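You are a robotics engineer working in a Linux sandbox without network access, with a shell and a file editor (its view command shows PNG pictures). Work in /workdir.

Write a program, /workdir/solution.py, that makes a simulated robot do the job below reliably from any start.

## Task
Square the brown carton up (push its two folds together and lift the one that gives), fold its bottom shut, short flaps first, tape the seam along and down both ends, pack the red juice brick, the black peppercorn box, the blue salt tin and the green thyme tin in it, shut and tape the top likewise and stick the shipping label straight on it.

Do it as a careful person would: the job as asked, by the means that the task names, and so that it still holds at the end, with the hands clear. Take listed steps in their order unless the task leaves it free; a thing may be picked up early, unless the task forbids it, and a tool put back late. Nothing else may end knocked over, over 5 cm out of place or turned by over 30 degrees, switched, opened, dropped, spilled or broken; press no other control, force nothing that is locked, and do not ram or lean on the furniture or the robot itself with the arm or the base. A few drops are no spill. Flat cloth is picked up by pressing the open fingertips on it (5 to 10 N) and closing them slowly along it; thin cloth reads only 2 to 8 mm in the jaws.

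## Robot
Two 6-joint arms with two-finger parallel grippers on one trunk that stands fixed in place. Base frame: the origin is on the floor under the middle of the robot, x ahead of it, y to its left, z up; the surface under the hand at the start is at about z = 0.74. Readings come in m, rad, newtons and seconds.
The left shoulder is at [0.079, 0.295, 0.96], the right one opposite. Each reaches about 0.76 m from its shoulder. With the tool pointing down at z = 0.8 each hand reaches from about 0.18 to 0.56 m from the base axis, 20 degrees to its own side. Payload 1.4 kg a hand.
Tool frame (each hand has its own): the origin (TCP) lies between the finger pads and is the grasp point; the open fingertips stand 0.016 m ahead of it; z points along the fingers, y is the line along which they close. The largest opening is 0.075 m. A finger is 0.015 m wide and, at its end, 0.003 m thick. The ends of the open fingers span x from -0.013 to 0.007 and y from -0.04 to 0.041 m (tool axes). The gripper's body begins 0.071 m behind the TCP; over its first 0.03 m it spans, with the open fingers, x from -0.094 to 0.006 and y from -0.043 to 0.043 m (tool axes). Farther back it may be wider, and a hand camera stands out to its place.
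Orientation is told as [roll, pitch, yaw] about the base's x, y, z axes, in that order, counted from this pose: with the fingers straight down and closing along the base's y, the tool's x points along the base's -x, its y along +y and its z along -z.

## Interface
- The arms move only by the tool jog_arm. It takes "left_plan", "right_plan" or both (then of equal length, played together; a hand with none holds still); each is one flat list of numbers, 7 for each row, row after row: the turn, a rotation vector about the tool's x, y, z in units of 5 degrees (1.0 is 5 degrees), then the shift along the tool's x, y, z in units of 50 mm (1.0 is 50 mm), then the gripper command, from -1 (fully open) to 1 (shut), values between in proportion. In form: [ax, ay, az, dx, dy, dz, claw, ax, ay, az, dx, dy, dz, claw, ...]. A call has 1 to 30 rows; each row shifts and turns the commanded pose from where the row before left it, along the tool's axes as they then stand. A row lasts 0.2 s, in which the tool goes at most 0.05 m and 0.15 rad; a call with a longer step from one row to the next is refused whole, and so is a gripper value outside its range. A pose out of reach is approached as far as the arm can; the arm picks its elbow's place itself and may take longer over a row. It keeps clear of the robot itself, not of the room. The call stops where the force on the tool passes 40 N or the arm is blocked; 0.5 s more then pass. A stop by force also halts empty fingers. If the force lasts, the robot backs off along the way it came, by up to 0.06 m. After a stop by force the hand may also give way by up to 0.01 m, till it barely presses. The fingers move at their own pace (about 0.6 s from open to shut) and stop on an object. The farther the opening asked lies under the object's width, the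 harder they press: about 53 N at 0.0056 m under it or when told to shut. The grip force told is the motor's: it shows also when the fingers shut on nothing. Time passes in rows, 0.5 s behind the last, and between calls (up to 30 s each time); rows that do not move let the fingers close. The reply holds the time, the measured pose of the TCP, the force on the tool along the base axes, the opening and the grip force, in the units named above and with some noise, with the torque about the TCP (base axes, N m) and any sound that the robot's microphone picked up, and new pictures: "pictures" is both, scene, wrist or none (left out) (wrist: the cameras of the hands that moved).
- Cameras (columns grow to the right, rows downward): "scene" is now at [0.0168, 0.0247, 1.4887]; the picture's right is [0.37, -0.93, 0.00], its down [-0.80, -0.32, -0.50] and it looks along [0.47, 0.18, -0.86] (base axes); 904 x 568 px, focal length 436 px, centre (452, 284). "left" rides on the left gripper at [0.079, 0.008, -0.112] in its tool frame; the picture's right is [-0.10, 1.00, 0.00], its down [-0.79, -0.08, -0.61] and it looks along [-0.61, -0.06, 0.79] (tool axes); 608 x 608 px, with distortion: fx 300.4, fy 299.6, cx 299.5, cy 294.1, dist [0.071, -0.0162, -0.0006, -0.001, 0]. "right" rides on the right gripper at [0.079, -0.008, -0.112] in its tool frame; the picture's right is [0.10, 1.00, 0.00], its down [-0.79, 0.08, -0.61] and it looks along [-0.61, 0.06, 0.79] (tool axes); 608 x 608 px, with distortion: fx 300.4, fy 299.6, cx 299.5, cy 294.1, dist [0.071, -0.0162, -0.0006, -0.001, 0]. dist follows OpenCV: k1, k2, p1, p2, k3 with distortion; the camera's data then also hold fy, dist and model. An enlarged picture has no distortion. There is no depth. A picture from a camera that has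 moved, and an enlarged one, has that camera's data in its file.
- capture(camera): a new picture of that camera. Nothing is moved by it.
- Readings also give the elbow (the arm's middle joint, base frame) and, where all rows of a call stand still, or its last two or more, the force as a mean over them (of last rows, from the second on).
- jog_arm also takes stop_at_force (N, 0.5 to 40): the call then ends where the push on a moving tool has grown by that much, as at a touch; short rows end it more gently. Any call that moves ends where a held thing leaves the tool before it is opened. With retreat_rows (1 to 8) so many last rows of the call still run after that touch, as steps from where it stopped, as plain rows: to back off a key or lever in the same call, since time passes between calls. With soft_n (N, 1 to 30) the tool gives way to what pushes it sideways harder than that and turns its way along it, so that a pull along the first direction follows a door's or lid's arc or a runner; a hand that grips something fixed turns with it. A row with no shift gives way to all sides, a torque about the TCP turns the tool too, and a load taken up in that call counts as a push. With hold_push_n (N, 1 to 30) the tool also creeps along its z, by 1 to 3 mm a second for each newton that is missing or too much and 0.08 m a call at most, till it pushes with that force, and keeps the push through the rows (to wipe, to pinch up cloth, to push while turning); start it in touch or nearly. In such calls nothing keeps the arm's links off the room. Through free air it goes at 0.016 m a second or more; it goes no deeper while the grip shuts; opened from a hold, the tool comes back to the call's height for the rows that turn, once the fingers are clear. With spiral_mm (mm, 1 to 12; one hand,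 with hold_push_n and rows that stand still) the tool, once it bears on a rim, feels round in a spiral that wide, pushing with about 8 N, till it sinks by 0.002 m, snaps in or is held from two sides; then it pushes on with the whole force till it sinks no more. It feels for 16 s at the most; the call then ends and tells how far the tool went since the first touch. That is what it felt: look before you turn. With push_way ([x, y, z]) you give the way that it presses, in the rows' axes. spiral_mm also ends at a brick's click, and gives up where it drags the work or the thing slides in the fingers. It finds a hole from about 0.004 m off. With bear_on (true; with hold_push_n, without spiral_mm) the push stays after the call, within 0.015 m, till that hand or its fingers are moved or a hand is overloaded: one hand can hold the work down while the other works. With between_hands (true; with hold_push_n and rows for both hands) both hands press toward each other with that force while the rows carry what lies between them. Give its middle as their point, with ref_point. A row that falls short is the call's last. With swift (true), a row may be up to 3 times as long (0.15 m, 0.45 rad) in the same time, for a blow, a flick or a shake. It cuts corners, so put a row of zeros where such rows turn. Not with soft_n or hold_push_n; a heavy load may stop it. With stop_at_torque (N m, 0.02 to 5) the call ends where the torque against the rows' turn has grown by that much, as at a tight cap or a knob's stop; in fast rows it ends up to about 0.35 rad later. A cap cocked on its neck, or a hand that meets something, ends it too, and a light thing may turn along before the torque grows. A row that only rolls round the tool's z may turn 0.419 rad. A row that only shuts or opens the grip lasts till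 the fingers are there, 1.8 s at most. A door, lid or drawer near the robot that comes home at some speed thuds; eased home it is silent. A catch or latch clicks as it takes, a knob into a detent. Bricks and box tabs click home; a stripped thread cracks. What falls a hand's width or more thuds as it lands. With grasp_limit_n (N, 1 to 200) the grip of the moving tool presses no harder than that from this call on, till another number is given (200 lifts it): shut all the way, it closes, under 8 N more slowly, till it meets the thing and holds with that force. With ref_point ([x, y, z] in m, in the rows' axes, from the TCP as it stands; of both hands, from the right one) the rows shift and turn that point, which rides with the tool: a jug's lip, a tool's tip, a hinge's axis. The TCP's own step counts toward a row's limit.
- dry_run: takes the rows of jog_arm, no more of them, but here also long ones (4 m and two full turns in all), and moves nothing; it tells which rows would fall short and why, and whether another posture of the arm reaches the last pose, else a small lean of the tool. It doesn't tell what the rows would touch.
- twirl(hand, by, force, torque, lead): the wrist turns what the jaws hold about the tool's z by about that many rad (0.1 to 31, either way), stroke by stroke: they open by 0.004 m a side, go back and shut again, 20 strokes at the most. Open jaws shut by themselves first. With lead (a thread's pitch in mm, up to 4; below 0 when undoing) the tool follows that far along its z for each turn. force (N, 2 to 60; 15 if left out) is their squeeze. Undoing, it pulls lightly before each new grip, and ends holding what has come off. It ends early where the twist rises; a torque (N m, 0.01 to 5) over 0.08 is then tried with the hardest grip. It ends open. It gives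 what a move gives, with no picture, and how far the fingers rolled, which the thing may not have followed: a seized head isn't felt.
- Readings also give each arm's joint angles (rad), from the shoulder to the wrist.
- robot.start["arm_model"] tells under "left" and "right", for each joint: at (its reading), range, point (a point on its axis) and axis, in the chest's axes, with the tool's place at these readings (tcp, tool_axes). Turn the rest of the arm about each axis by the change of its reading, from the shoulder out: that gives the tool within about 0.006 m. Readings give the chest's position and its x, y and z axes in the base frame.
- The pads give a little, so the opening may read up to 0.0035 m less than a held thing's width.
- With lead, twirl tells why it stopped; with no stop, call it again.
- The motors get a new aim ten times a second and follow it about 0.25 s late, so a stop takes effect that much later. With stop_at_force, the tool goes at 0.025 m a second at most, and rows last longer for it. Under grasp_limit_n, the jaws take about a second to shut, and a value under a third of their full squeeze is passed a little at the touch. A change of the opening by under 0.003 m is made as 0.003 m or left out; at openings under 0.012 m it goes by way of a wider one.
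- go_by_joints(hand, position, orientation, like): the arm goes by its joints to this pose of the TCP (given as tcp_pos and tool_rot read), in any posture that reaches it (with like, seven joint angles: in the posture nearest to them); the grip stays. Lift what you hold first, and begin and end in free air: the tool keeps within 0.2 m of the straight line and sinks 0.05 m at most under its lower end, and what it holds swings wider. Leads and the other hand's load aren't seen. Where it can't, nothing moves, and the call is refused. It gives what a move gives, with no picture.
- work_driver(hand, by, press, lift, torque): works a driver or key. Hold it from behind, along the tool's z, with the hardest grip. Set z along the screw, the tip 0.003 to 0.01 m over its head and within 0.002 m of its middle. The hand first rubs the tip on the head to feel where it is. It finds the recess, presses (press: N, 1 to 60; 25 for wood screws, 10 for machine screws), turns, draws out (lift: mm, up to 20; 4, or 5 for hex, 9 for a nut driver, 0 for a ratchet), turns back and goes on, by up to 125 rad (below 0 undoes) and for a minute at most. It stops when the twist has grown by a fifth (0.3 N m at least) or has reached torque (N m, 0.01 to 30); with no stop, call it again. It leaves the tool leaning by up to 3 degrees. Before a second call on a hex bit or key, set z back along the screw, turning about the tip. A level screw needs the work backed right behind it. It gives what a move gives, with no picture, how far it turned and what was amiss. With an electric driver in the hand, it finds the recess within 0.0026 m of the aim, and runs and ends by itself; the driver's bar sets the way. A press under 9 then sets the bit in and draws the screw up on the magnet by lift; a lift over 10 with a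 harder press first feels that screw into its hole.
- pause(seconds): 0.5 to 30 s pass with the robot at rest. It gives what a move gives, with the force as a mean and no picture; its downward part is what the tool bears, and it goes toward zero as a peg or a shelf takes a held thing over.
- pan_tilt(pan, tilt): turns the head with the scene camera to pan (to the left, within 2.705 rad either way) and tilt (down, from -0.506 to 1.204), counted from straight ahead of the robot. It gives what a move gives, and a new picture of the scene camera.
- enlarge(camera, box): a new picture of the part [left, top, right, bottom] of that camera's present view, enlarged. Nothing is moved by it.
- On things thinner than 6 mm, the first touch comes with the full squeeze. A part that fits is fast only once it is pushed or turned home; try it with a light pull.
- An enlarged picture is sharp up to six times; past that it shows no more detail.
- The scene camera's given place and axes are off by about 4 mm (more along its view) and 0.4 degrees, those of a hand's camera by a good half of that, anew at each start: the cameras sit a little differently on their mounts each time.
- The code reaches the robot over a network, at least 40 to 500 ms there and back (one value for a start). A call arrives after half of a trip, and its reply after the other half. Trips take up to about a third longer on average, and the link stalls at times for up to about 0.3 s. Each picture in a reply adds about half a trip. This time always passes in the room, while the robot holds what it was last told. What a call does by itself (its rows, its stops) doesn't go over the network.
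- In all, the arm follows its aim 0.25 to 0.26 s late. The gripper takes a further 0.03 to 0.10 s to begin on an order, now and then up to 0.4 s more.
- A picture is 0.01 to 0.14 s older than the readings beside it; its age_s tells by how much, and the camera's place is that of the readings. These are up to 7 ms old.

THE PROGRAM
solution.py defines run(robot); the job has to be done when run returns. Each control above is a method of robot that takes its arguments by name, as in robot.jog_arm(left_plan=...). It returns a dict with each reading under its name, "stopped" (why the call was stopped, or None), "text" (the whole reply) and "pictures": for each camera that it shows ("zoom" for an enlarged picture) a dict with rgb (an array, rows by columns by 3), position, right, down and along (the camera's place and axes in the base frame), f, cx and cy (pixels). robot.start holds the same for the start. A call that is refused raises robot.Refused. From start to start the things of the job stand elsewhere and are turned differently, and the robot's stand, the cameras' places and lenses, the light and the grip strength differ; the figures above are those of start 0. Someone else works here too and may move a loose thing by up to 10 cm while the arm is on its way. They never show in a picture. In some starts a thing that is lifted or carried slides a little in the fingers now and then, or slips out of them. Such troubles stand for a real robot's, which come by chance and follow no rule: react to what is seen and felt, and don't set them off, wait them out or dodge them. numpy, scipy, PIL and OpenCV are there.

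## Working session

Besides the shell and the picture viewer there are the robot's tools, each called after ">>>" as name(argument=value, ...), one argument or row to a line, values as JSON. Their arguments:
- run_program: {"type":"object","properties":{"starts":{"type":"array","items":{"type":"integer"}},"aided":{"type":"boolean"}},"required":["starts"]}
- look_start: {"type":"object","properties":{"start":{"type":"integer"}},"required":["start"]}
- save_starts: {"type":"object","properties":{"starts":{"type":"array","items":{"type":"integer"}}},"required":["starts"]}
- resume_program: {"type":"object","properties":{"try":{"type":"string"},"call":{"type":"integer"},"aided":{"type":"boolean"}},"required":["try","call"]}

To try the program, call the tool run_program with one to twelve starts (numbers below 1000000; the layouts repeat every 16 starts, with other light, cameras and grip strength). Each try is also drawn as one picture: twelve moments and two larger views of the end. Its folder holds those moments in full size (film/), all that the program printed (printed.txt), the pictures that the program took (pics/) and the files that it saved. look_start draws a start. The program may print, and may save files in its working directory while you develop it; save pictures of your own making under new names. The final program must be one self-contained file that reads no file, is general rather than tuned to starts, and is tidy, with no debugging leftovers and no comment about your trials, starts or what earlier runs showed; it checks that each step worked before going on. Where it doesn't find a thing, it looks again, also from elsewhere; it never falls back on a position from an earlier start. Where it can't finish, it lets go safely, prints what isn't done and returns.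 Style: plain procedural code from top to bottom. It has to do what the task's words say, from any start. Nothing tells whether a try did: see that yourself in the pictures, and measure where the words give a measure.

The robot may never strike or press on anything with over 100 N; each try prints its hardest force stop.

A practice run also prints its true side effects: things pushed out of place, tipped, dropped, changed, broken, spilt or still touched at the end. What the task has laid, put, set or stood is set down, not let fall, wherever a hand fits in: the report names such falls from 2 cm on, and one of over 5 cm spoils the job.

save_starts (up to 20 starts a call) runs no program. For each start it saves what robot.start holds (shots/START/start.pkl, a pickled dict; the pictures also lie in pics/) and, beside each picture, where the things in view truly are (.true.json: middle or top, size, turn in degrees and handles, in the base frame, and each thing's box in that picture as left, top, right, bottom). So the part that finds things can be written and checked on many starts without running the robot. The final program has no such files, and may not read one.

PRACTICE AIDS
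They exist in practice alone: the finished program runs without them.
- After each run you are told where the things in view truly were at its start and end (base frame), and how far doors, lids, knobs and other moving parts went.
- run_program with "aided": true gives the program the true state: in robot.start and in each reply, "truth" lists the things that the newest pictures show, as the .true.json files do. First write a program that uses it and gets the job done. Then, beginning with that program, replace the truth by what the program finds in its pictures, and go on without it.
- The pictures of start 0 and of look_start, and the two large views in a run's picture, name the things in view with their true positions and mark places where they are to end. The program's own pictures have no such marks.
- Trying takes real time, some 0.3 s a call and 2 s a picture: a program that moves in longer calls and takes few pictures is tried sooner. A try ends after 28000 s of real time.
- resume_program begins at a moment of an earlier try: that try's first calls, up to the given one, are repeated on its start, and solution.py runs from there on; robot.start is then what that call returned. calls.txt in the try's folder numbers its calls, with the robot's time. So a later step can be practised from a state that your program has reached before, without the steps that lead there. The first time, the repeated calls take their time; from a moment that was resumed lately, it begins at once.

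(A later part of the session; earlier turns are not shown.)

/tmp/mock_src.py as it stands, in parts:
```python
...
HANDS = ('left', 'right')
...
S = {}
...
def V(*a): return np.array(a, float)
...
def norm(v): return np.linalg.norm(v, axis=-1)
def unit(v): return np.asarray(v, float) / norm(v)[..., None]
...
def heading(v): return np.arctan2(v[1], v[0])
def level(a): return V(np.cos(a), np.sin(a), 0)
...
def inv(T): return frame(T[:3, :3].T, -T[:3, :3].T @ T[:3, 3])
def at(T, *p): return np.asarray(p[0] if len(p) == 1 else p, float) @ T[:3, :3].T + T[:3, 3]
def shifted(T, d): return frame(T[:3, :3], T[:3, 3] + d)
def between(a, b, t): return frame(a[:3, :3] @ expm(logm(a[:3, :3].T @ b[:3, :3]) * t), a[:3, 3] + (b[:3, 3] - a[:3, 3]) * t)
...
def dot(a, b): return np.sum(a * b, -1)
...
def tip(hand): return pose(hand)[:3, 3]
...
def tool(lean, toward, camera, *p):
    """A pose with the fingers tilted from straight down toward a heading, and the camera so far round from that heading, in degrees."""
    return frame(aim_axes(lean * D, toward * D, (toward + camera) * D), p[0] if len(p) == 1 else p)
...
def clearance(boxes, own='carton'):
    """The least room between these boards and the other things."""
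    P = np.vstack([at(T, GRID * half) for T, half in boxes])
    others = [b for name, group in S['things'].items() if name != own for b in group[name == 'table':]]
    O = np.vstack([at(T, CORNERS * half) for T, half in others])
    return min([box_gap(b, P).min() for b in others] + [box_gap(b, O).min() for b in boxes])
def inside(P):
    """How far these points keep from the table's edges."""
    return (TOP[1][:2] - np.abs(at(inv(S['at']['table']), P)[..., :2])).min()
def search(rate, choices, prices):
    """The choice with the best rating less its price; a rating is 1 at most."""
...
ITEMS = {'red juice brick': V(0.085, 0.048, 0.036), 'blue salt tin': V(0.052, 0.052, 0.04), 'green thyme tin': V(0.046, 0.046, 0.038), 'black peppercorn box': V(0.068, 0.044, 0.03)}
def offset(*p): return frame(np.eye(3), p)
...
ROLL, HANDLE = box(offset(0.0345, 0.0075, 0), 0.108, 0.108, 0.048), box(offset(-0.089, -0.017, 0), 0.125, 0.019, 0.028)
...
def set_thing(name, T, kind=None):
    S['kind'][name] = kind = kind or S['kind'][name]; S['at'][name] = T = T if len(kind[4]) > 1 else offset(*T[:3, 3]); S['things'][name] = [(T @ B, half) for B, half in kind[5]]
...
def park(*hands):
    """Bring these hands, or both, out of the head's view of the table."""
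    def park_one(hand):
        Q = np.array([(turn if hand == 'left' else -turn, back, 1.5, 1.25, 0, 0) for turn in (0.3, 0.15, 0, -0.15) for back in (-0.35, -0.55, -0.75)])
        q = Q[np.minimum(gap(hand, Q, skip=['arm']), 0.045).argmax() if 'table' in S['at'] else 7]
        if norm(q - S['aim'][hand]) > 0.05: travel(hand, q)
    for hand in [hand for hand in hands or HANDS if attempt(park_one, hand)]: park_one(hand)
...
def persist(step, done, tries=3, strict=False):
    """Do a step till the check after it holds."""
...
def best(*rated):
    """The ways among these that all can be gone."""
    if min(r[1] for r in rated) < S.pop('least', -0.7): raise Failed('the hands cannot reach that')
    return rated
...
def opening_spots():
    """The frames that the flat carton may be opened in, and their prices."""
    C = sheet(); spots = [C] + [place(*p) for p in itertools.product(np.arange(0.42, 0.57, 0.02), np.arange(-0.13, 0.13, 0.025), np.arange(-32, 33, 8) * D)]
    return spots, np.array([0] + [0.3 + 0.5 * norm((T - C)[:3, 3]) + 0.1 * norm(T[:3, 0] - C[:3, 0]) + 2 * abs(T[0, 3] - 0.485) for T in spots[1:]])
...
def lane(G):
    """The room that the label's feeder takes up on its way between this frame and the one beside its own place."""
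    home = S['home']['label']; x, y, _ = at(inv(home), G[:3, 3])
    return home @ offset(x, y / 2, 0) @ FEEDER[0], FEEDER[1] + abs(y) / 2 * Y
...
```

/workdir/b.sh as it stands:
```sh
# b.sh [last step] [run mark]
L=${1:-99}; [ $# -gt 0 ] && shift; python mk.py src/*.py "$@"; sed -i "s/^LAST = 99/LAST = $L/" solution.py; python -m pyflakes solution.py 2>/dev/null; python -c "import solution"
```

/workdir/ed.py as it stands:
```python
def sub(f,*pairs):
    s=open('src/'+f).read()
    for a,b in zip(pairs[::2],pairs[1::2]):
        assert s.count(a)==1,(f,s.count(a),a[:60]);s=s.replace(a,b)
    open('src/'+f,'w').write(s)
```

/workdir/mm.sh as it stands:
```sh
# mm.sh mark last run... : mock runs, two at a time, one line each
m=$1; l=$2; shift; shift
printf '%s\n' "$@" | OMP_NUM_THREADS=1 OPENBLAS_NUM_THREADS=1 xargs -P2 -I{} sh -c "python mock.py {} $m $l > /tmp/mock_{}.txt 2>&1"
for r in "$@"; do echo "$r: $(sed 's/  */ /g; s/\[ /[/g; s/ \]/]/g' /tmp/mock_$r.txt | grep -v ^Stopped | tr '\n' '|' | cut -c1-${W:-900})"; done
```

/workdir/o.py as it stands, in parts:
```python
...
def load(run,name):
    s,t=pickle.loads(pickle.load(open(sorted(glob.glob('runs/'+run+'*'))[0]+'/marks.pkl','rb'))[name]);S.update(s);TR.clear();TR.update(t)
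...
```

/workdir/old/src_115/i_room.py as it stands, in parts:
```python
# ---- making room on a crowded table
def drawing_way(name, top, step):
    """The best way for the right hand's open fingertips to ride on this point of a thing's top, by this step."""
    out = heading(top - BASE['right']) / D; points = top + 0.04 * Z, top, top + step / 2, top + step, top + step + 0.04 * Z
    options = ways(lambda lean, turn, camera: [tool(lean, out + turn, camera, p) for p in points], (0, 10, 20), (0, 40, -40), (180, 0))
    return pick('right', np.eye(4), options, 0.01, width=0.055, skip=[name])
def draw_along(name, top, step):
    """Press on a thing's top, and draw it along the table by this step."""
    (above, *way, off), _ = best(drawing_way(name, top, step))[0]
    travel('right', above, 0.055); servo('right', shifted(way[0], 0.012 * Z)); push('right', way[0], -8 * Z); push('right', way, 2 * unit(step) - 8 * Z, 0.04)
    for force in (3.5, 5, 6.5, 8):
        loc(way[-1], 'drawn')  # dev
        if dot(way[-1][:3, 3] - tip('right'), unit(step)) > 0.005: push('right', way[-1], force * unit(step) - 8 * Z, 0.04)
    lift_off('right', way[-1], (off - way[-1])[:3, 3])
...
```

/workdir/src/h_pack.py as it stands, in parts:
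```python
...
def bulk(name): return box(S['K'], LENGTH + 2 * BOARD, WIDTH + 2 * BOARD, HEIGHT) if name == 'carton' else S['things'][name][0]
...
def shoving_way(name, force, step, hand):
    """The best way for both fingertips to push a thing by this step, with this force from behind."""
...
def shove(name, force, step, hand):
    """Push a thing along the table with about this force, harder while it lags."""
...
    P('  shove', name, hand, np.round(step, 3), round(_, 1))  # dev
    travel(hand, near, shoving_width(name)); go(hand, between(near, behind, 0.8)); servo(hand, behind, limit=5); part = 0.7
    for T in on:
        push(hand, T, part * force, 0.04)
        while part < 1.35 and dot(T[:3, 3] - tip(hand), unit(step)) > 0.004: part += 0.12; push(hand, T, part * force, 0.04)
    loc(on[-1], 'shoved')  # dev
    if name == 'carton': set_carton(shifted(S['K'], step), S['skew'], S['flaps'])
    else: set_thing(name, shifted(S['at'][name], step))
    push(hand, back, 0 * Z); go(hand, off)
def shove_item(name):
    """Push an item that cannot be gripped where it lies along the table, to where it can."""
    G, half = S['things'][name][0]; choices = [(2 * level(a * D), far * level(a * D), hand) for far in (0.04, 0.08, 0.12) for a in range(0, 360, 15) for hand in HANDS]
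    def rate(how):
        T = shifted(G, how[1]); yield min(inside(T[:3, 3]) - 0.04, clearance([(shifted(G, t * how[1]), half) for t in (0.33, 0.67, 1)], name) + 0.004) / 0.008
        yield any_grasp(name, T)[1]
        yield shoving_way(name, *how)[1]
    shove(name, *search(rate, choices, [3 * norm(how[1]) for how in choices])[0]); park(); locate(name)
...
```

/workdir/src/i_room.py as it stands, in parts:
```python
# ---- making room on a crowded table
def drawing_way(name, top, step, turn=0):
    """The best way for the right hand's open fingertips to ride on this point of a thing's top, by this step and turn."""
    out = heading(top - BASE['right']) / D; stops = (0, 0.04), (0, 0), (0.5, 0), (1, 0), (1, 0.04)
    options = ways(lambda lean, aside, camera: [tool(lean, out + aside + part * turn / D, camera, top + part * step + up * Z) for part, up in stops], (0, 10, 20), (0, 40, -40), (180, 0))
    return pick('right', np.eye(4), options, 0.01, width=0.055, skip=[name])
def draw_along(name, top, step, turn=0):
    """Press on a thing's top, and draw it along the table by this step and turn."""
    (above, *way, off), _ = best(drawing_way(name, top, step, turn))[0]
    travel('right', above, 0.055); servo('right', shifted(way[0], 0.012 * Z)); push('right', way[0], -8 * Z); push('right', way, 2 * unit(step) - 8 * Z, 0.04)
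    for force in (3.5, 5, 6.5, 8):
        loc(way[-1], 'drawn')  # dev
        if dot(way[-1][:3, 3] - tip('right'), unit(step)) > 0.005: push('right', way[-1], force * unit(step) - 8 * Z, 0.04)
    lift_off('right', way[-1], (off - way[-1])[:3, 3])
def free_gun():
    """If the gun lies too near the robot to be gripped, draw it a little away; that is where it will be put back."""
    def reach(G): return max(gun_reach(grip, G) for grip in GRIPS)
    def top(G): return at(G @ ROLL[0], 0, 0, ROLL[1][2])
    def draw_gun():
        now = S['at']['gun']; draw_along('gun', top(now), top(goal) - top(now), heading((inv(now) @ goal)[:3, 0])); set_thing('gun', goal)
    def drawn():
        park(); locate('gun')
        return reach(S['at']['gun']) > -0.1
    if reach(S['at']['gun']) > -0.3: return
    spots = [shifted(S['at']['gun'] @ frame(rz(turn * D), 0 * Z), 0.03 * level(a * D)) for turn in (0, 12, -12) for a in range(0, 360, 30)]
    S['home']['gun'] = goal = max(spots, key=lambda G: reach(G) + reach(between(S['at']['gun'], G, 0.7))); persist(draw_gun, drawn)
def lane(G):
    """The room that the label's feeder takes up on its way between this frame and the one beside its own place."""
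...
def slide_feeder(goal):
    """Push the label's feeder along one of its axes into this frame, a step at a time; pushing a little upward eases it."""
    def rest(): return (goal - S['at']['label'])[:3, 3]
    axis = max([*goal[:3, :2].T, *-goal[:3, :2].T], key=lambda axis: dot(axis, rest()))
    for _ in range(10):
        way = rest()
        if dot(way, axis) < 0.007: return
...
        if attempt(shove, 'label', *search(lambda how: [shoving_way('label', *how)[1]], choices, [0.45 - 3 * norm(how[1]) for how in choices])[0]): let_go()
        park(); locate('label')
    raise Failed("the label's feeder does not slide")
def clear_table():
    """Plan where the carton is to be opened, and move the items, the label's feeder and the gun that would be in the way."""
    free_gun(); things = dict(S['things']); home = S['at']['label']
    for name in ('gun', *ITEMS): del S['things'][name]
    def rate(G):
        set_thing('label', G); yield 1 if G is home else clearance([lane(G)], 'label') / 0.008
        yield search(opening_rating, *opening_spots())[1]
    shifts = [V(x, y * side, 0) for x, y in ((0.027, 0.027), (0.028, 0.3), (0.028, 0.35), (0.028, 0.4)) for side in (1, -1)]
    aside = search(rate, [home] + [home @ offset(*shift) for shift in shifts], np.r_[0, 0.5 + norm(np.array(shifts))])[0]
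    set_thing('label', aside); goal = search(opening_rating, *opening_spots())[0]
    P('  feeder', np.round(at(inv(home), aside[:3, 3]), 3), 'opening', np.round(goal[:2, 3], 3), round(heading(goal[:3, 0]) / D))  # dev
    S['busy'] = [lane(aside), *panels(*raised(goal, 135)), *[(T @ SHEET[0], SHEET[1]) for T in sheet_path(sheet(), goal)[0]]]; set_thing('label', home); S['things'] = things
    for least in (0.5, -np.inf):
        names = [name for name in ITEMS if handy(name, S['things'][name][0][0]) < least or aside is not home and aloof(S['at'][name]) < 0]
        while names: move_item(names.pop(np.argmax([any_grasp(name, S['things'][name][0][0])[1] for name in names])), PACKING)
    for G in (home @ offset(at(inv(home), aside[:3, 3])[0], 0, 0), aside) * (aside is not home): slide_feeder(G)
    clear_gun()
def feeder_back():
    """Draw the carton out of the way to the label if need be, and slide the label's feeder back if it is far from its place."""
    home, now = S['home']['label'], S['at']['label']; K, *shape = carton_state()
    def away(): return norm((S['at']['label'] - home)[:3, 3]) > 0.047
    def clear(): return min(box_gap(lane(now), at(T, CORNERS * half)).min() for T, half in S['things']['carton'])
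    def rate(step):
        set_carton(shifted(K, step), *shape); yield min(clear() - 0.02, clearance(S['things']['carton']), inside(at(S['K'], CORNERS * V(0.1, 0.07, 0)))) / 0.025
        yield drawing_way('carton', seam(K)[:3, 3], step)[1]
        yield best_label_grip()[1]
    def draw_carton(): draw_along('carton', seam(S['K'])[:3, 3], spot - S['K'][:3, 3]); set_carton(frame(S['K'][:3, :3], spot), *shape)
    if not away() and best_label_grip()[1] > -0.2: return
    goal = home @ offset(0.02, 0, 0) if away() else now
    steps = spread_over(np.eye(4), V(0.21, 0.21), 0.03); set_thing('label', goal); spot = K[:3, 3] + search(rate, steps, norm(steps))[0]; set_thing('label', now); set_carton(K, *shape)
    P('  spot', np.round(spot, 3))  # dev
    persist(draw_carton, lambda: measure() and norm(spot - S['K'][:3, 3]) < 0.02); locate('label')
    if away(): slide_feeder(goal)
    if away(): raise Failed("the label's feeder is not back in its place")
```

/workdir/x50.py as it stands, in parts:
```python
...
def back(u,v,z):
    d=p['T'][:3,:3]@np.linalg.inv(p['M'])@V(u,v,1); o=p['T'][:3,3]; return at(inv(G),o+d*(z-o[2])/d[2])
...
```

View /workdir/runs/116_start88/film.png

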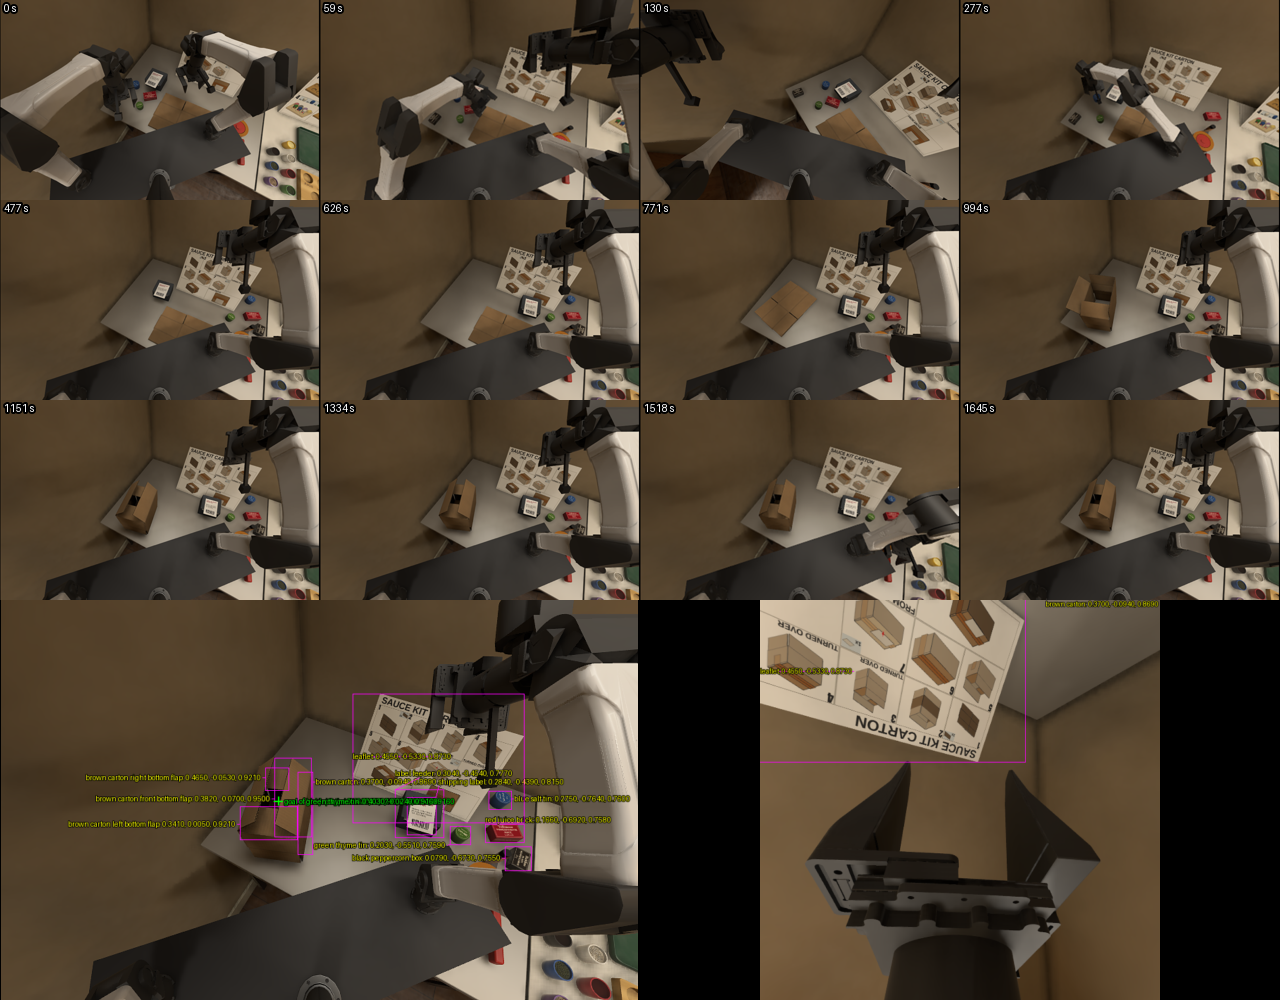

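```bash
cd /workdir; awk 'NR>660 && NR<900' runs/116_start88/log.txt | grep "^#.* [lr] p=.*o=0.0[67]\|shove\|chose\|^!!" | awk '/shove label/{n=13} /chose/{c=$0} n>0{ if(/shove label/) print c; if(!/chose/){print; n--}}' | cut -c1-150 | grep -v "p=\[ *0\.[23][0-9]* *-*0\.3[0-9]* *1\." | head -70; grep -n "shove(\|shoving_way(" src/*.py | cut -c1-210
```

```text
  chose left [0, 45, 0, 0.7] -0.0024 {'table': ((-0.0), 5), 'carton': ((0.0), 2)}
  shove label left [-0.114 -0.11   0.   ] -0.6
#245 t=446.1 l p=[ 0.5682 -0.0971  0.8453] F=[ 1.4 -1.8 -1.4] o=0.0704
#246 t=447.7 l p=[ 0.5969 -0.1248  0.7891] F=[ 0.9 -1.4 -1.8] o=0.0704
#247 t=449.1 l p=[ 0.6014 -0.133   0.7659] F=[ 0.2 -0.8 -1.5] o=0.0704
#248 t=450.0 l p=[ 0.6019 -0.1332  0.7666] F=[ 0.7 -1.6 -1.5] o=0.0704
#249 t=453.1 l p=[ 0.5886 -0.1519  0.77  ] F=[-5.2 -3.6  2.3] o=0.0703
#250 t=456.6 l p=[ 0.5766 -0.165   0.7724] F=[ -7.7 -10.5   1. ] o=0.0704 stopped in row 11 (left hand): the arm was blocked (hand on something outsid
!! stopped in row 11 (left hand): the arm was blocked (hand on something outside); the commanded pose is now the measured one (array([-0.66,  1.27,  0
#253 t=459.4 l p=[ 0.578  -0.1634  0.7723] F=[-0.2  0.1  0.1] o=0.0750
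#255 t=461.9 l p=[ 0.5433 -0.1357  0.8042] F=[-1.4  1.9  2.5] o=0.0750
#259 t=473.3 r p=[ 0.5272 -0.1789  0.929 ] F=[ 0.2  1.  -1. ] o=0.0750
  chose right [-20, 0, 0, 0.7] -0.0021 {'carton': ((-0.001), 2)}
  shove label right [-0.115 -0.108  0.   ] -0.5
#265 t=481.6 r p=[ 0.5841 -0.1569  0.8555] F=[ 0.6  0.6 -0.7] o=0.0700
#266 t=483.2 r p=[ 0.5979 -0.1449  0.7915] F=[ 0.9  0.7 -2.2] o=0.0700
#267 t=484.5 r p=[ 0.5993 -0.1382  0.7659] F=[ 0.6  0.7 -2.1] o=0.0700
#268 t=485.4 r p=[ 0.6002 -0.1382  0.7658] F=[ 0.1  0.5 -1.7] o=0.0700
#269 t=488.0 r p=[ 0.5842 -0.1537  0.7614] F=[-4.8 -4.2  2.9] o=0.0701
#270 t=490.9 r p=[ 0.5615 -0.1815  0.7875] F=[-8.2 -8.1 -0.3] o=0.0700
#271 t=492.1 r p=[ 0.5598 -0.1832  0.7877] F=[-8.8 -8.8 -0.4] o=0.0700
#272 t=493.4 r p=[ 0.5583 -0.1852  0.7881] F=[-9.3 -9.5 -0.6] o=0.0700
#273 t=494.6 r p=[ 0.5564 -0.187   0.7885] F=[ -9.8 -10.   -0.9] o=0.0699
#274 t=496.2 r p=[ 0.5666 -0.1842  0.7941] F=[-12.3 -12.2  -0.6] o=0.0700 stopped in row 2 (right hand): the arm was blocked (hand on something outsid
!! stopped in row 2 (right hand): the arm was blocked (hand on something outside); the commanded pose is now the measured one (array([ 0.12,  0.83,  1
  chose right [-20, 0, 0, 0.7] -0.0017 {'carton': ((-0.0), 2)}
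  shove label right [-0.117 -0.106  0.   ] -0.4
#288 t=515.6 r p=[ 0.5594 -0.189   0.8544] F=[ 0.3  0.5 -0.4] o=0.0700
#289 t=517.2 r p=[ 0.5751 -0.1759  0.7918] F=[ 0.3  0.5 -2.1] o=0.0700
#290 t=518.5 r p=[ 0.57   -0.1725  0.7629] F=[ 0.5  0.7 -1.6] o=0.0700
#291 t=519.5 r p=[ 0.5744 -0.1712  0.7642] F=[ 0.2  0.6 -1. ] o=0.0700
#292 t=522.0 r p=[ 0.5587 -0.1845  0.7619] F=[-5.2 -4.4  3.2] o=0.0700
#293 t=525.0 r p=[ 0.5356 -0.2114  0.7858] F=[-8.1 -8.4 -0.2] o=0.0700
#294 t=526.2 r p=[ 0.5329 -0.2141  0.7864] F=[-8.7 -9.  -0.6] o=0.0700
#295 t=527.3 r p=[ 0.53   -0.2178  0.7866] F=[-9.  -9.3 -1.1] o=0.0700
#296 t=528.5 r p=[ 0.53   -0.2181  0.7869] F=[-10.  -10.2  -0.9] o=0.0700
#297 t=529.6 r p=[ 0.5254 -0.2238  0.7875] F=[ -9.7 -10.   -2.1] o=0.0700
#298 t=530.6 r p=[ 0.5231 -0.2268  0.788 ] F=[ -9.8 -10.4  -2.7] o=0.0699
#299 t=531.5 r p=[ 0.523  -0.2267  0.7879] F=[ -9.7 -10.3  -2.7] o=0.0699
  chose right [-20, 0, 0, 0.7] -0.0007 {'carton': ((-0.0), 2)}
  shove label right [-0.123 -0.099  0.   ] -0.2
#314 t=558.8 r p=[ 0.4959 -0.2604  0.8575] F=[ 0.8  0.3 -1.7] o=0.0700
#315 t=560.3 r p=[ 0.51   -0.249   0.7915] F=[ 0.8  0.4 -3. ] o=0.0700
#316 t=561.6 r p=[ 0.5066 -0.2444  0.7635] F=[ 0.5  0.2 -2.2] o=0.0700
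#317 t=562.6 r p=[ 0.5078 -0.2442  0.7635] F=[ 0.2  0.  -1.1] o=0.0700
#318 t=565.1 r p=[ 0.4949 -0.2566  0.7612] F=[-5.3 -4.3  4.1] o=0.0701
#319 t=567.9 r p=[ 0.4739 -0.2857  0.7851] F=[-8.3 -8.6 -1. ] o=0.0699
#320 t=569.0 r p=[ 0.4718 -0.2879  0.7857] F=[-8.9 -9.3 -1.5] o=0.0699
#321 t=570.2 r p=[ 0.4708 -0.2887  0.7855] F=[ -9.7 -10.1  -1.3] o=0.0700
#322 t=571.4 r p=[ 0.4658 -0.2951  0.7861] F=[-9.6 -9.8 -2.8] o=0.0700
#323 t=572.6 r p=[ 0.4633 -0.2964  0.7856] F=[-10.3 -10.5  -2.7] o=0.0700
#324 t=573.7 r p=[ 0.462  -0.299   0.7861] F=[-10.7 -10.7  -3.3] o=0.0700
#325 t=574.7 r p=[ 0.4619 -0.2991  0.7861] F=[-11.2 -11.2  -3.1] o=0.0700
  chose right [30, 45, 0, 1] 0.0002 {}
  shove label right [-0.069 -0.03   0.   ] 0.1
#336 t=597.4 r p=[ 0.4075 -0.2972  0.8536] F=[ 0.5 -1.3 -0.6] o=0.0700
#337 t=598.9 r p=[ 0.415  -0.3353  0.7962] F=[ 0.8 -3.2 -1.8] o=0.0700
#338 t=600.3 r p=[ 0.4128 -0.3514  0.7757] F=[ 0.5 -2.3 -0.9] o=0.0700
#339 t=601.2 r p=[ 0.4126 -0.3512  0.7758] F=[ 0.4 -1.6 -0.3] o=0.0700
#340 t=603.5 r p=[ 0.4021 -0.3623  0.7814] F=[-5.1 -6.   1.1] o=0.0700
#341 t=605.3 r p=[ 0.3857 -0.3689  0.7808] F=[-8.6 -7.6  0.3] o=0.0700
#342 t=606.2 r p=[ 0.3849 -0.3692  0.7808] F=[-9.1 -8.7  0.6] o=0.0700
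#343 t=607.2 r p=[ 0.3804 -0.3709  0.7831] F=[ -8.8 -10.4   0.2] o=0.0700
#344 t=608.3 r p=[ 0.3719 -0.377   0.7856] F=[-8.6 -9.9  1. ] o=0.0700
#345 t=610.1 r p=[ 0.3475 -0.3871  0.7873] F=[-10.1 -12.4  -0.7] o=0.0700
#346 t=611.0 r p=[ 0.333  -0.3954  0.7898] F=[ -8.9 -11.2   0.6] o=0.0701
   T shoved ([0.251, -0.18, 0.742], -135.0, 0) 
src/f_fold.py:201:        yield shoving_way('carton', *how)[1]
src/f_fold.py:202:    shove('carton', *search(rate, choices, [3 * norm(how[1]) for how in choices])[0]); measure(1, 6)
src/h_pack.py:45:def shoving_way(name, force, step, hand):
src/h_pack.py:55:def shove(name, force, step, hand):
src/h_pack.py:57:    (near, behind, *on, back, _, off), _ = best(shoving_way(name, force, step, hand))[0]
src/h_pack.py:73:        yield shoving_way(name, *how)[1]
src/h_pack.py:74:    shove(name, *search(rate, choices, [3 * norm(how[1]) for how in choices])[0]); park(); locate(name)
src/i_room.py:39:        if attempt(shove, 'label', *search(lambda how: [shoving_way('label', *how)[1]], choices, [0.45 - 3 * norm(how[1]) for how in choices])[0]): let_go()
```

```bash
cd /workdir; sed -n '193,203p' src/f_fold.py | cut -c1-250; cat > x53.py <<'E'
from o import *
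load('116_start82','s1'); S['quiet']=True
home=S['at']['label']; set_thing('label',home)
for n in ('gun',*ITEMS): del S['things'][n]
for s in ((0,0),(0.03,0),(0,0.03),(0.015,0.015),(0.02,0.02),(0.024,0.024),(0.015,0.03),(0.03,0.015)):
    set_thing('label',home@offset(*s,0)); G,r=search(opening_rating,*opening_spots()); print(s,np.round(G[:2,3],3),round(heading(G[:3,0])/D),round(r,2),flush=True)
E
python x53.py
```

```text
        rated = [pick(hand, np.eye(4), ways(way, range(0, 360, 10), [turns], [off]), 0.012, width=0.04, skip=['arm', 'carton']) for turns, off in ((True, 0.03), (False, 0.02))[:1 + (hand == 'left')]]
        yield rated[0] if rated[0][1] > rated[-1][1] - 0.8 else (rated[-1][0], rated[-1][1] - 0.8)
def shove_carton(K, spot):
    """Push the carton along the table, to where both hands can get at its long walls."""
    choices = [(2 * axis, far * axis, hand) for far in (0.03, 0.05, 0.07, 0.09) for axis in (*K[:3, :2].T, *-K[:3, :2].T) for hand in HANDS]
    def rate(how):
        G = shifted(K, how[1]); yield clearance(panels(G, S['skew'], S['flaps'])) / 0.02
        yield from (rating + 0.8 for _, rating in tipping_ways(G, spot))
        yield shoving_way('carton', *how)[1]
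    shove('carton', *search(rate, choices, [3 * norm(how[1]) for how in choices])[0]); measure(1, 6)
def tip_over():
(0, 0) [ 0.48 -0.08] -8 0.0
(0.03, 0) [ 0.46  -0.105] 0 0.54
(0, 0.03) [ 0.44 -0.13] 8 0.54
(0.015, 0.015) [ 0.44 -0.13] 8 0.45
(0.02, 0.02) [ 0.46 -0.13] 0 0.84
(0.024, 0.024) [ 0.46 -0.13] 0 0.97
(0.015, 0.03) [ 0.46 -0.13] 0 0.97
(0.03, 0.015) [ 0.46 -0.13] 0 0.97
```

```bash
cd /workdir; python - <<'E'
from ed import sub
sub('i_room.py', '''def drawing_way(name, top, step, turn=0):
    """The best way for the right hand's open fingertips to ride on this point of a thing's top, by this step and turn."""''', '''def drawing_way(name, top, step):
    """The best way for the right hand's open fingertips to ride on this point of a thing's top, by this step."""''',
"[tool(lean, out + aside + part * turn / D, camera,", "[tool(lean, out + aside, camera,",
'''def draw_along(name, top, step, turn=0):
    """Press on a thing's top, and draw it along the table by this step and turn."""
    (above, *way, off), _ = best(drawing_way(name, top, step, turn))[0]''', '''def draw_along(name, top, step):
    """Press on a thing's top, and draw it along the table by this step."""
    (above, *way, off), _ = best(drawing_way(name, top, step))[0]''',
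'''    """If the gun lies too near the robot to be gripped, draw it a little away; that is where it will be put back."""''',
'''    """If the gun lies too near the robot to be gripped, draw it away; it will be put back as near its place as the hand gets."""''',
'''    def top(G): return at(G @ ROLL[0], 0, 0, ROLL[1][2])
    def draw_gun():
        now = S['at']['gun']; draw_along('gun', top(now), top(goal) - top(now), heading((inv(now) @ goal)[:3, 0])); set_thing('gun', goal)
''', '''    def draw_gun():
        now = S['at']['gun']; draw_along('gun', at(now @ ROLL[0], 0, 0, ROLL[1][2]), 0.06 * away); set_thing('gun', shifted(now, 0.05 * away))
''', "return reach(S['at']['gun']) > -0.1", "return reach(S['at']['gun']) > 0.3",
'''    S['home']['gun'] = goal = max(spots, key=lambda G: reach(G) + reach(between(S['at']['gun'], G, 0.7))); persist(draw_gun, drawn)
''', '''    S['home']['gun'] = max(spots, key=lambda G: reach(G) + reach(between(S['at']['gun'], G, 0.7))); away = unit((S['home']['gun'] - S['at']['gun'])[:3, 3]); persist(draw_gun, drawn)
''', '''    for _ in range(10):
        way = rest()
        if dot(way, axis) < 0.007: return
        choices = [(11.5 * axis + 3.5 * Z, way * min(1, far / norm(way)) + 0.008 * axis, hand) for far in (0.15, 0.1, 0.05) for hand in HANDS]
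''', '''    for _ in range(12):
        way = rest(); left = dot(way, axis); aside = np.cross(Z, axis); force = 11.5 * axis + 3.5 * Z + np.clip(100 * dot(way, aside), -3, 3) * aside
        if left < 0.007: return
        choices = [(axis, min(far, left + 0.002), force, hand) for far in (0.15, 0.1, 0.05) for hand in HANDS]
''', "[0.45 - 3 * norm(how[1]) for how in choices]", "[0.45 - 3 * how[1] for how in choices]", "((0.027, 0.027), (0.028, 0.3)", "((0.022, 0.022), (0.028, 0.3)", "home @ offset(0.02, 0, 0) if away()", "home @ offset(0.015, 0, 0) if away()")
sub('h_pack.py', '''def shoving_way(name, force, step, hand):
    """The best way for both fingertips to push a thing by this step, with this force from behind."""
    G, half = bulk(name); axis = unit(force * V(1, 1, 0)); behind''', '''def shoving_way(name, axis, far, force, hand):
    """The best way for both fingertips to push a thing so far along this axis, with this force from behind."""
    G, half = bulk(name); step = far * axis; behind''', '''def shove(name, force, step, hand):''', '''def shove(name, axis, far, force, hand):''',
"best(shoving_way(name, force, step, hand))[0]", "best(shoving_way(name, axis, far, force, hand))[0]; step = far * axis", "tip(hand), unit(step)) > 0.004", "tip(hand), axis) > 0.004",
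"choices = [(2 * level(a * D), far * level(a * D), hand) for", "choices = [(level(a * D), far, 2 * level(a * D), hand) for",
"T = shifted(G, how[1]); yield min(inside(T[:3, 3]) - 0.04, clearance([(shifted(G, t * how[1]), half)", "T = shifted(G, how[0] * how[1]); yield min(inside(T[:3, 3]) - 0.04, clearance([(between(G, T, t), half)",
"[3 * norm(how[1]) for how in choices])[0]); park()", "[3 * how[1] for how in choices])[0]); park()")
sub('f_fold.py', "choices = [(2 * axis, far * axis, hand) for far", "choices = [(axis, far, 2 * axis, hand) for far", "G = shifted(K, how[1]); yield", "G = shifted(K, how[0] * how[1]); yield", "[3 * norm(how[1]) for how in choices]", "[3 * how[1] for how in choices]")
E
W=1500 sh mm.sh s1 1 115_start89 115_start82; sh b.sh; grep -v chose runs/116_start82/log.txt | grep -n "BEGIN\|STEP\|TROUBLE\|gun spot\|  item\|  tip\|  slot" | cut -c1-110 | tr '\n' '|' | sed 's/  */ /g' | cut -c1-3500
```

```text
115_start89:  feeder [0.028 -0.35 0.] opening [0.42 -0.005] 32| item blue salt tin right [0.407 0.167] [0.203 -0.549] (32, 0.5, 0) 1| item green thyme tin right [0.43 -0.234] [0.239 -0.761] (0, 0.5, 0) 1| item black peppercorn box right [0.284 0.013] [0.186 -0.672] (0, 0.5, 0) 0.73| item red juice brick right [0.529 0.055] [0.609 -0.283] (28, -1, -14) 0.59| shove label right [0.021 -0.021 0.] 1.0| low shove [-0.6]| shove label left [-0.106 -0.107 -0.] -0.6| low shove [-0.2]| shove label left [-0.106 -0.107 -0.] -0.2| low shove [0.0]| shove label right [-0.037 -0.037 -0.] 0.0| opening [0.42 -0.005] 32 0.97 []| gun spot [0.003 -0.522] 170 1 ready 1.0|DONE [47s]|
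115_start82:  feeder [0. -0. 0.] opening [0.48 -0.08] -8| item red juice brick right [0.42 -0.03] [0.312 -0.515] (0, 0.5, 0) 1| item blue salt tin right [0.503 -0.12] [0.278 -0.763] (0, 0.5, 0) 1| item green thyme tin right [0.652 -0.038] [0.418 -0.479] (40, 0.5, 0) 0.61| item black peppercorn box right [0.574 -0.088] [0.012 -0.535] (-24, 0.5, 14) 0.5| opening [0.48 -0.08] -8 0.0 []| gun spot [0.195 -0.553] -116 1.0 ready 1.0|DONE [29s]|
1:BEGIN finding the things 0 0|64:BEGIN making room 95 159|77:STEP carry_item 95 159|83: item red juice brick right [ 0.42 -0.03] [ 0.33 -0.533] (0, 0.5, 0) 0.92|105:STEP carry_item 114 202|111: item blue salt tin right [ 0.503 -0.12 ] [ 0.279 -0.763] (0, 0.5, 0) 1|133:STEP carry_item 134 240|139: item green thyme tin right [ 0.652 -0.038] [ 0.012 -0.535] (40, 0.5, 0) 0.5|151:TROUBLE the green thyme tin is not in the hand|173:STEP carry_item 152 268|179: item green thyme tin right [ 0.667 -0.032] [ 0.012 -0.535] (40, 0.5, 0) 0.5|203:STEP carry_item 175 313|209: item black peppercorn box right [ 0.574 -0.087] [ 0.119 -0.64 ] (-24, 0.5, 14) 0.4|275: gun spot [ 0.165 -0.521] -22 0.78 ready 0.8|276:STEP carry_gun 226 412|301:BEGIN squaring the carton up 247 451|305:STEP open_carton 249 451|403:TROUBLE the flap is not in the hand|413:STEP open_carton 319 577|576:BEGIN standing it bottom up 416 758|579:STEP <lambda> 416 758|599:BEGIN folding the bottom 430 813|600:STEP placed_step 430 813|633:STEP placed_step 447 841|667:STEP placed_step 464 870|743:STEP placed_step 503 939|792:BEGIN taping the bottom 533 991|793:STEP placed_step 533 991|794:TROUBLE the hands cannot reach that|800:STEP placed_step 537 996|801:STEP <lambda> 537 996|1002:BEGIN turning the carton over 637 1166|1003:STEP tip_over 637 1166|1006: tip [ 0.43 -0.02] 0.19999999999999996|1058:STEP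 <lambda> 663 1213|1077:STEP <lambda> 677 1277|1097:BEGIN packing 691 1296|1098:STEP placed_step 691 1296|1144:STEP placed_step 715 1332|1188:STEP placed_step 738 1371|1193: slot red juice brick [-0.05 0.034 0. ] 0.83 right (15, 0.5, 0) 0.75|1214: item {'name': 'red juice brick', 'centre': [0.407, 0.005, 0.765], 'size': [0.085, 0.048, 0.036], 'yaw'|1221:STEP placed_step 762 1411|1229: slot black peppercorn box [-0.05 -0.034 0. ] 0.57 right (8, 0.5, 0) 0.61|1250: item {'name': 'black peppercorn box', 'centre': [0.379, -0.049, 0.762], 'size': [0.068, 0.044, 0.03], |1257:STEP placed_step 789 1460|1262: slot blue salt tin [0.035 0.034 0. ] 0.19 right (8, 0.5, 0) 0.19|1284: item {'name': 'blue salt tin', 'centre': [0.472, -0.02, 0.767], 'size': [0.052, 0.052, 0.04], 'yaw': -|1291:STEP placed_step 814 1506|1299: slot green thyme tin [ 0.035 -0.034 0. ] 0.31 right (22, 0.5, 0) 0.36|1321: item {'name': 'green thyme tin', 'centre': [0.45, -0.08, 0.766], 'size': [0.046, 0.046, 0.038], 'yaw':|1329:BEGIN folding the top 842 1555|1330:STEP placed_step 842 1555|1372:STEP placed_step 862 1590|1406:STEP placed_step 879 1619|1482:STEP placed_step 918 1690|1531:BEGIN taping the top 948 1743|1532:STEP placed_step 948 1743|1739:BEGIN putting the gun back 1042 1900|1740:STEP carry_gun 1042 1900|1765:BEGIN putting the feeder back 1063 1933|1768:STEP draw_carton 1063 1933|1791:TROUBLE the hands cannot reach that|1796:TROUBLE the hands cannot reach that|1802:TROUBLE the hands cannot reach that|1808:TROUBLE the hands cannot reach that|1814:TROUBLE the hands cannot reach that|1819:TROUBLE the hands cannot reach that|1825:TROUBLE the hands cannot reach that|1831:TROUBLE the hands cannot reach that|1836:TROUBLE the hands cannot reach that|1842:TROUBLE the hands cannot reach that|1846:TROUBLE the label's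 feeder does not slide|
```

```bash
cd /workdir; cat > x53.py <<'E'
from o import *
load('116_start82','s1'); S['quiet']=True
home=S['at']['label']; set_thing('label',home)
for n in ('gun',*ITEMS): del S['things'][n]
for s in ((0.022,0.022),(0.027,0.018),(0.03,0.015),(0.027,0.027)):
    set_thing('label',home@offset(*s,0)); G,r=search(opening_rating,*opening_spots()); print(s,clearance([lane(home@offset(*s,0))],'label'),np.round(G[:2,3],3),round(heading(G[:3,0])/D),round(r,2),flush=True)
E
python x53.py
```

```text
(0.022, 0.022) 0.05857227244140628 [ 0.46 -0.13] 0 0.97
(0.027, 0.018) 0.05857227244140631 [ 0.46 -0.13] 0 0.97
(0.03, 0.015) 0.05857227244140635 [ 0.46 -0.13] 0 0.97
(0.027, 0.027) 0.05857227244140628 [ 0.46 -0.13] 0 0.97
```

```bash
cd /workdir; sed -i "s/116_start82/115_start82/" x53.py; python x53.py; grep -n "def opening_spots" -A26 src/d_square.py | cut -c1-230
```

```text
(0.022, 0.022) 0.05857574267321622 [ 0.46 -0.13] 0 0.35
(0.027, 0.018) 0.058575742673216205 [ 0.46 -0.13] 0 0.45
(0.03, 0.015) 0.058575742673216205 [ 0.44 -0.13] 8 0.54
(0.027, 0.027) 0.05857574267321619 [ 0.46 -0.13] 0 0.82
184:def opening_spots():
185-    """The frames that the flat carton may be opened in, and their prices."""
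186-    C = sheet(); spots = [C] + [place(*p) for p in itertools.product(np.arange(0.42, 0.57, 0.02), np.arange(-0.13, 0.13, 0.025), np.arange(-32, 33, 8) * D)]
187-    return spots, np.array([0] + [0.3 + 0.5 * norm((T - C)[:3, 3]) + 0.1 * norm(T[:3, 0] - C[:3, 0]) + 2 * abs(T[0, 3] - 0.485) for T in spots[1:]])
188-def flap_is_up(): return S['flaps'][0, 2] < -30 * D
189-def place_sheet():
190-    """Bring the lying carton to where both hands can work on it."""
191-    goal, rating = make_room(opening_rating, *opening_spots())
192-    P('  opening spot', np.round(goal[:2, 3], 3), round(heading(goal[:3, 0]) / D), round(rating, 2))  # dev
193-    for moves in range(4):
194-        if min(opening_rating(sheet())) > min(rating, 0.8) - 0.3 - 0.2 * moves: return
195-        if S['skew'] > 12 * D or flap_is_up(): move_carton(lying(goal, S['skew']), 0)
196-        else: drag(sheet_path(sheet(), goal)[0])
197-        measure()
198-def raise_flap(C, above, low, grip, up, down):
199-    """Hold the flat carton down, lift the back flap by its edge, and pinch it; gives the frame in which the carton then lies."""
200-    travel('left', up, 0.04); servo('left', shifted(down, 0.012 * Z)); push('left', down, -14 * Z); anchor = tip('left')
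201-    def slip(): return (tip('left') - anchor) * V(1, 1, 0)
202-    def spot(*p): return from_below(low[:3, :3], at(C, *p) + slip())
203-    travel('right', above, 0.04); servo('right', shifted(low, 0.012 * Z)); push('right', low, -3 * Z, 0.04); floor = tip('right')[2] - low[2, 3]
204-    go('right', shifted(low, 0.012 * Z))
205-    for x in (-0.14, -0.13, -0.12):
206-        servo('right', spot(x, -0.2, floor + 0.003), speed=0.03, limit=5)
207-        loc(C, 'slide %.4f' % floor)  # dev
208-    flat = S['flaps'][0, 2] > -6 * D; push('right', pose('right'), 3.5 * flat * C[:3, 0] - 1.5 * Z)
209-    error = (C[:3, :3].T @ (tip('right') - spot(flap_edge(0))[:3, 3]) + V(0.003, 0, 0.003)) * V(flat, 0, 1)
210-    loc(C, 'edge'); P('  error', np.round(error, 4))  # dev
```

```bash
cd /workdir; python - <<'E'
from ed import sub
sub('i_room.py', "((0.022, 0.022), (0.028, 0.3)", "((0.027, 0.027), (0.028, 0.3)", "min(far, left + 0.002)", "min(far, left)")
E
sh b.sh
```

```text
(no output)
```

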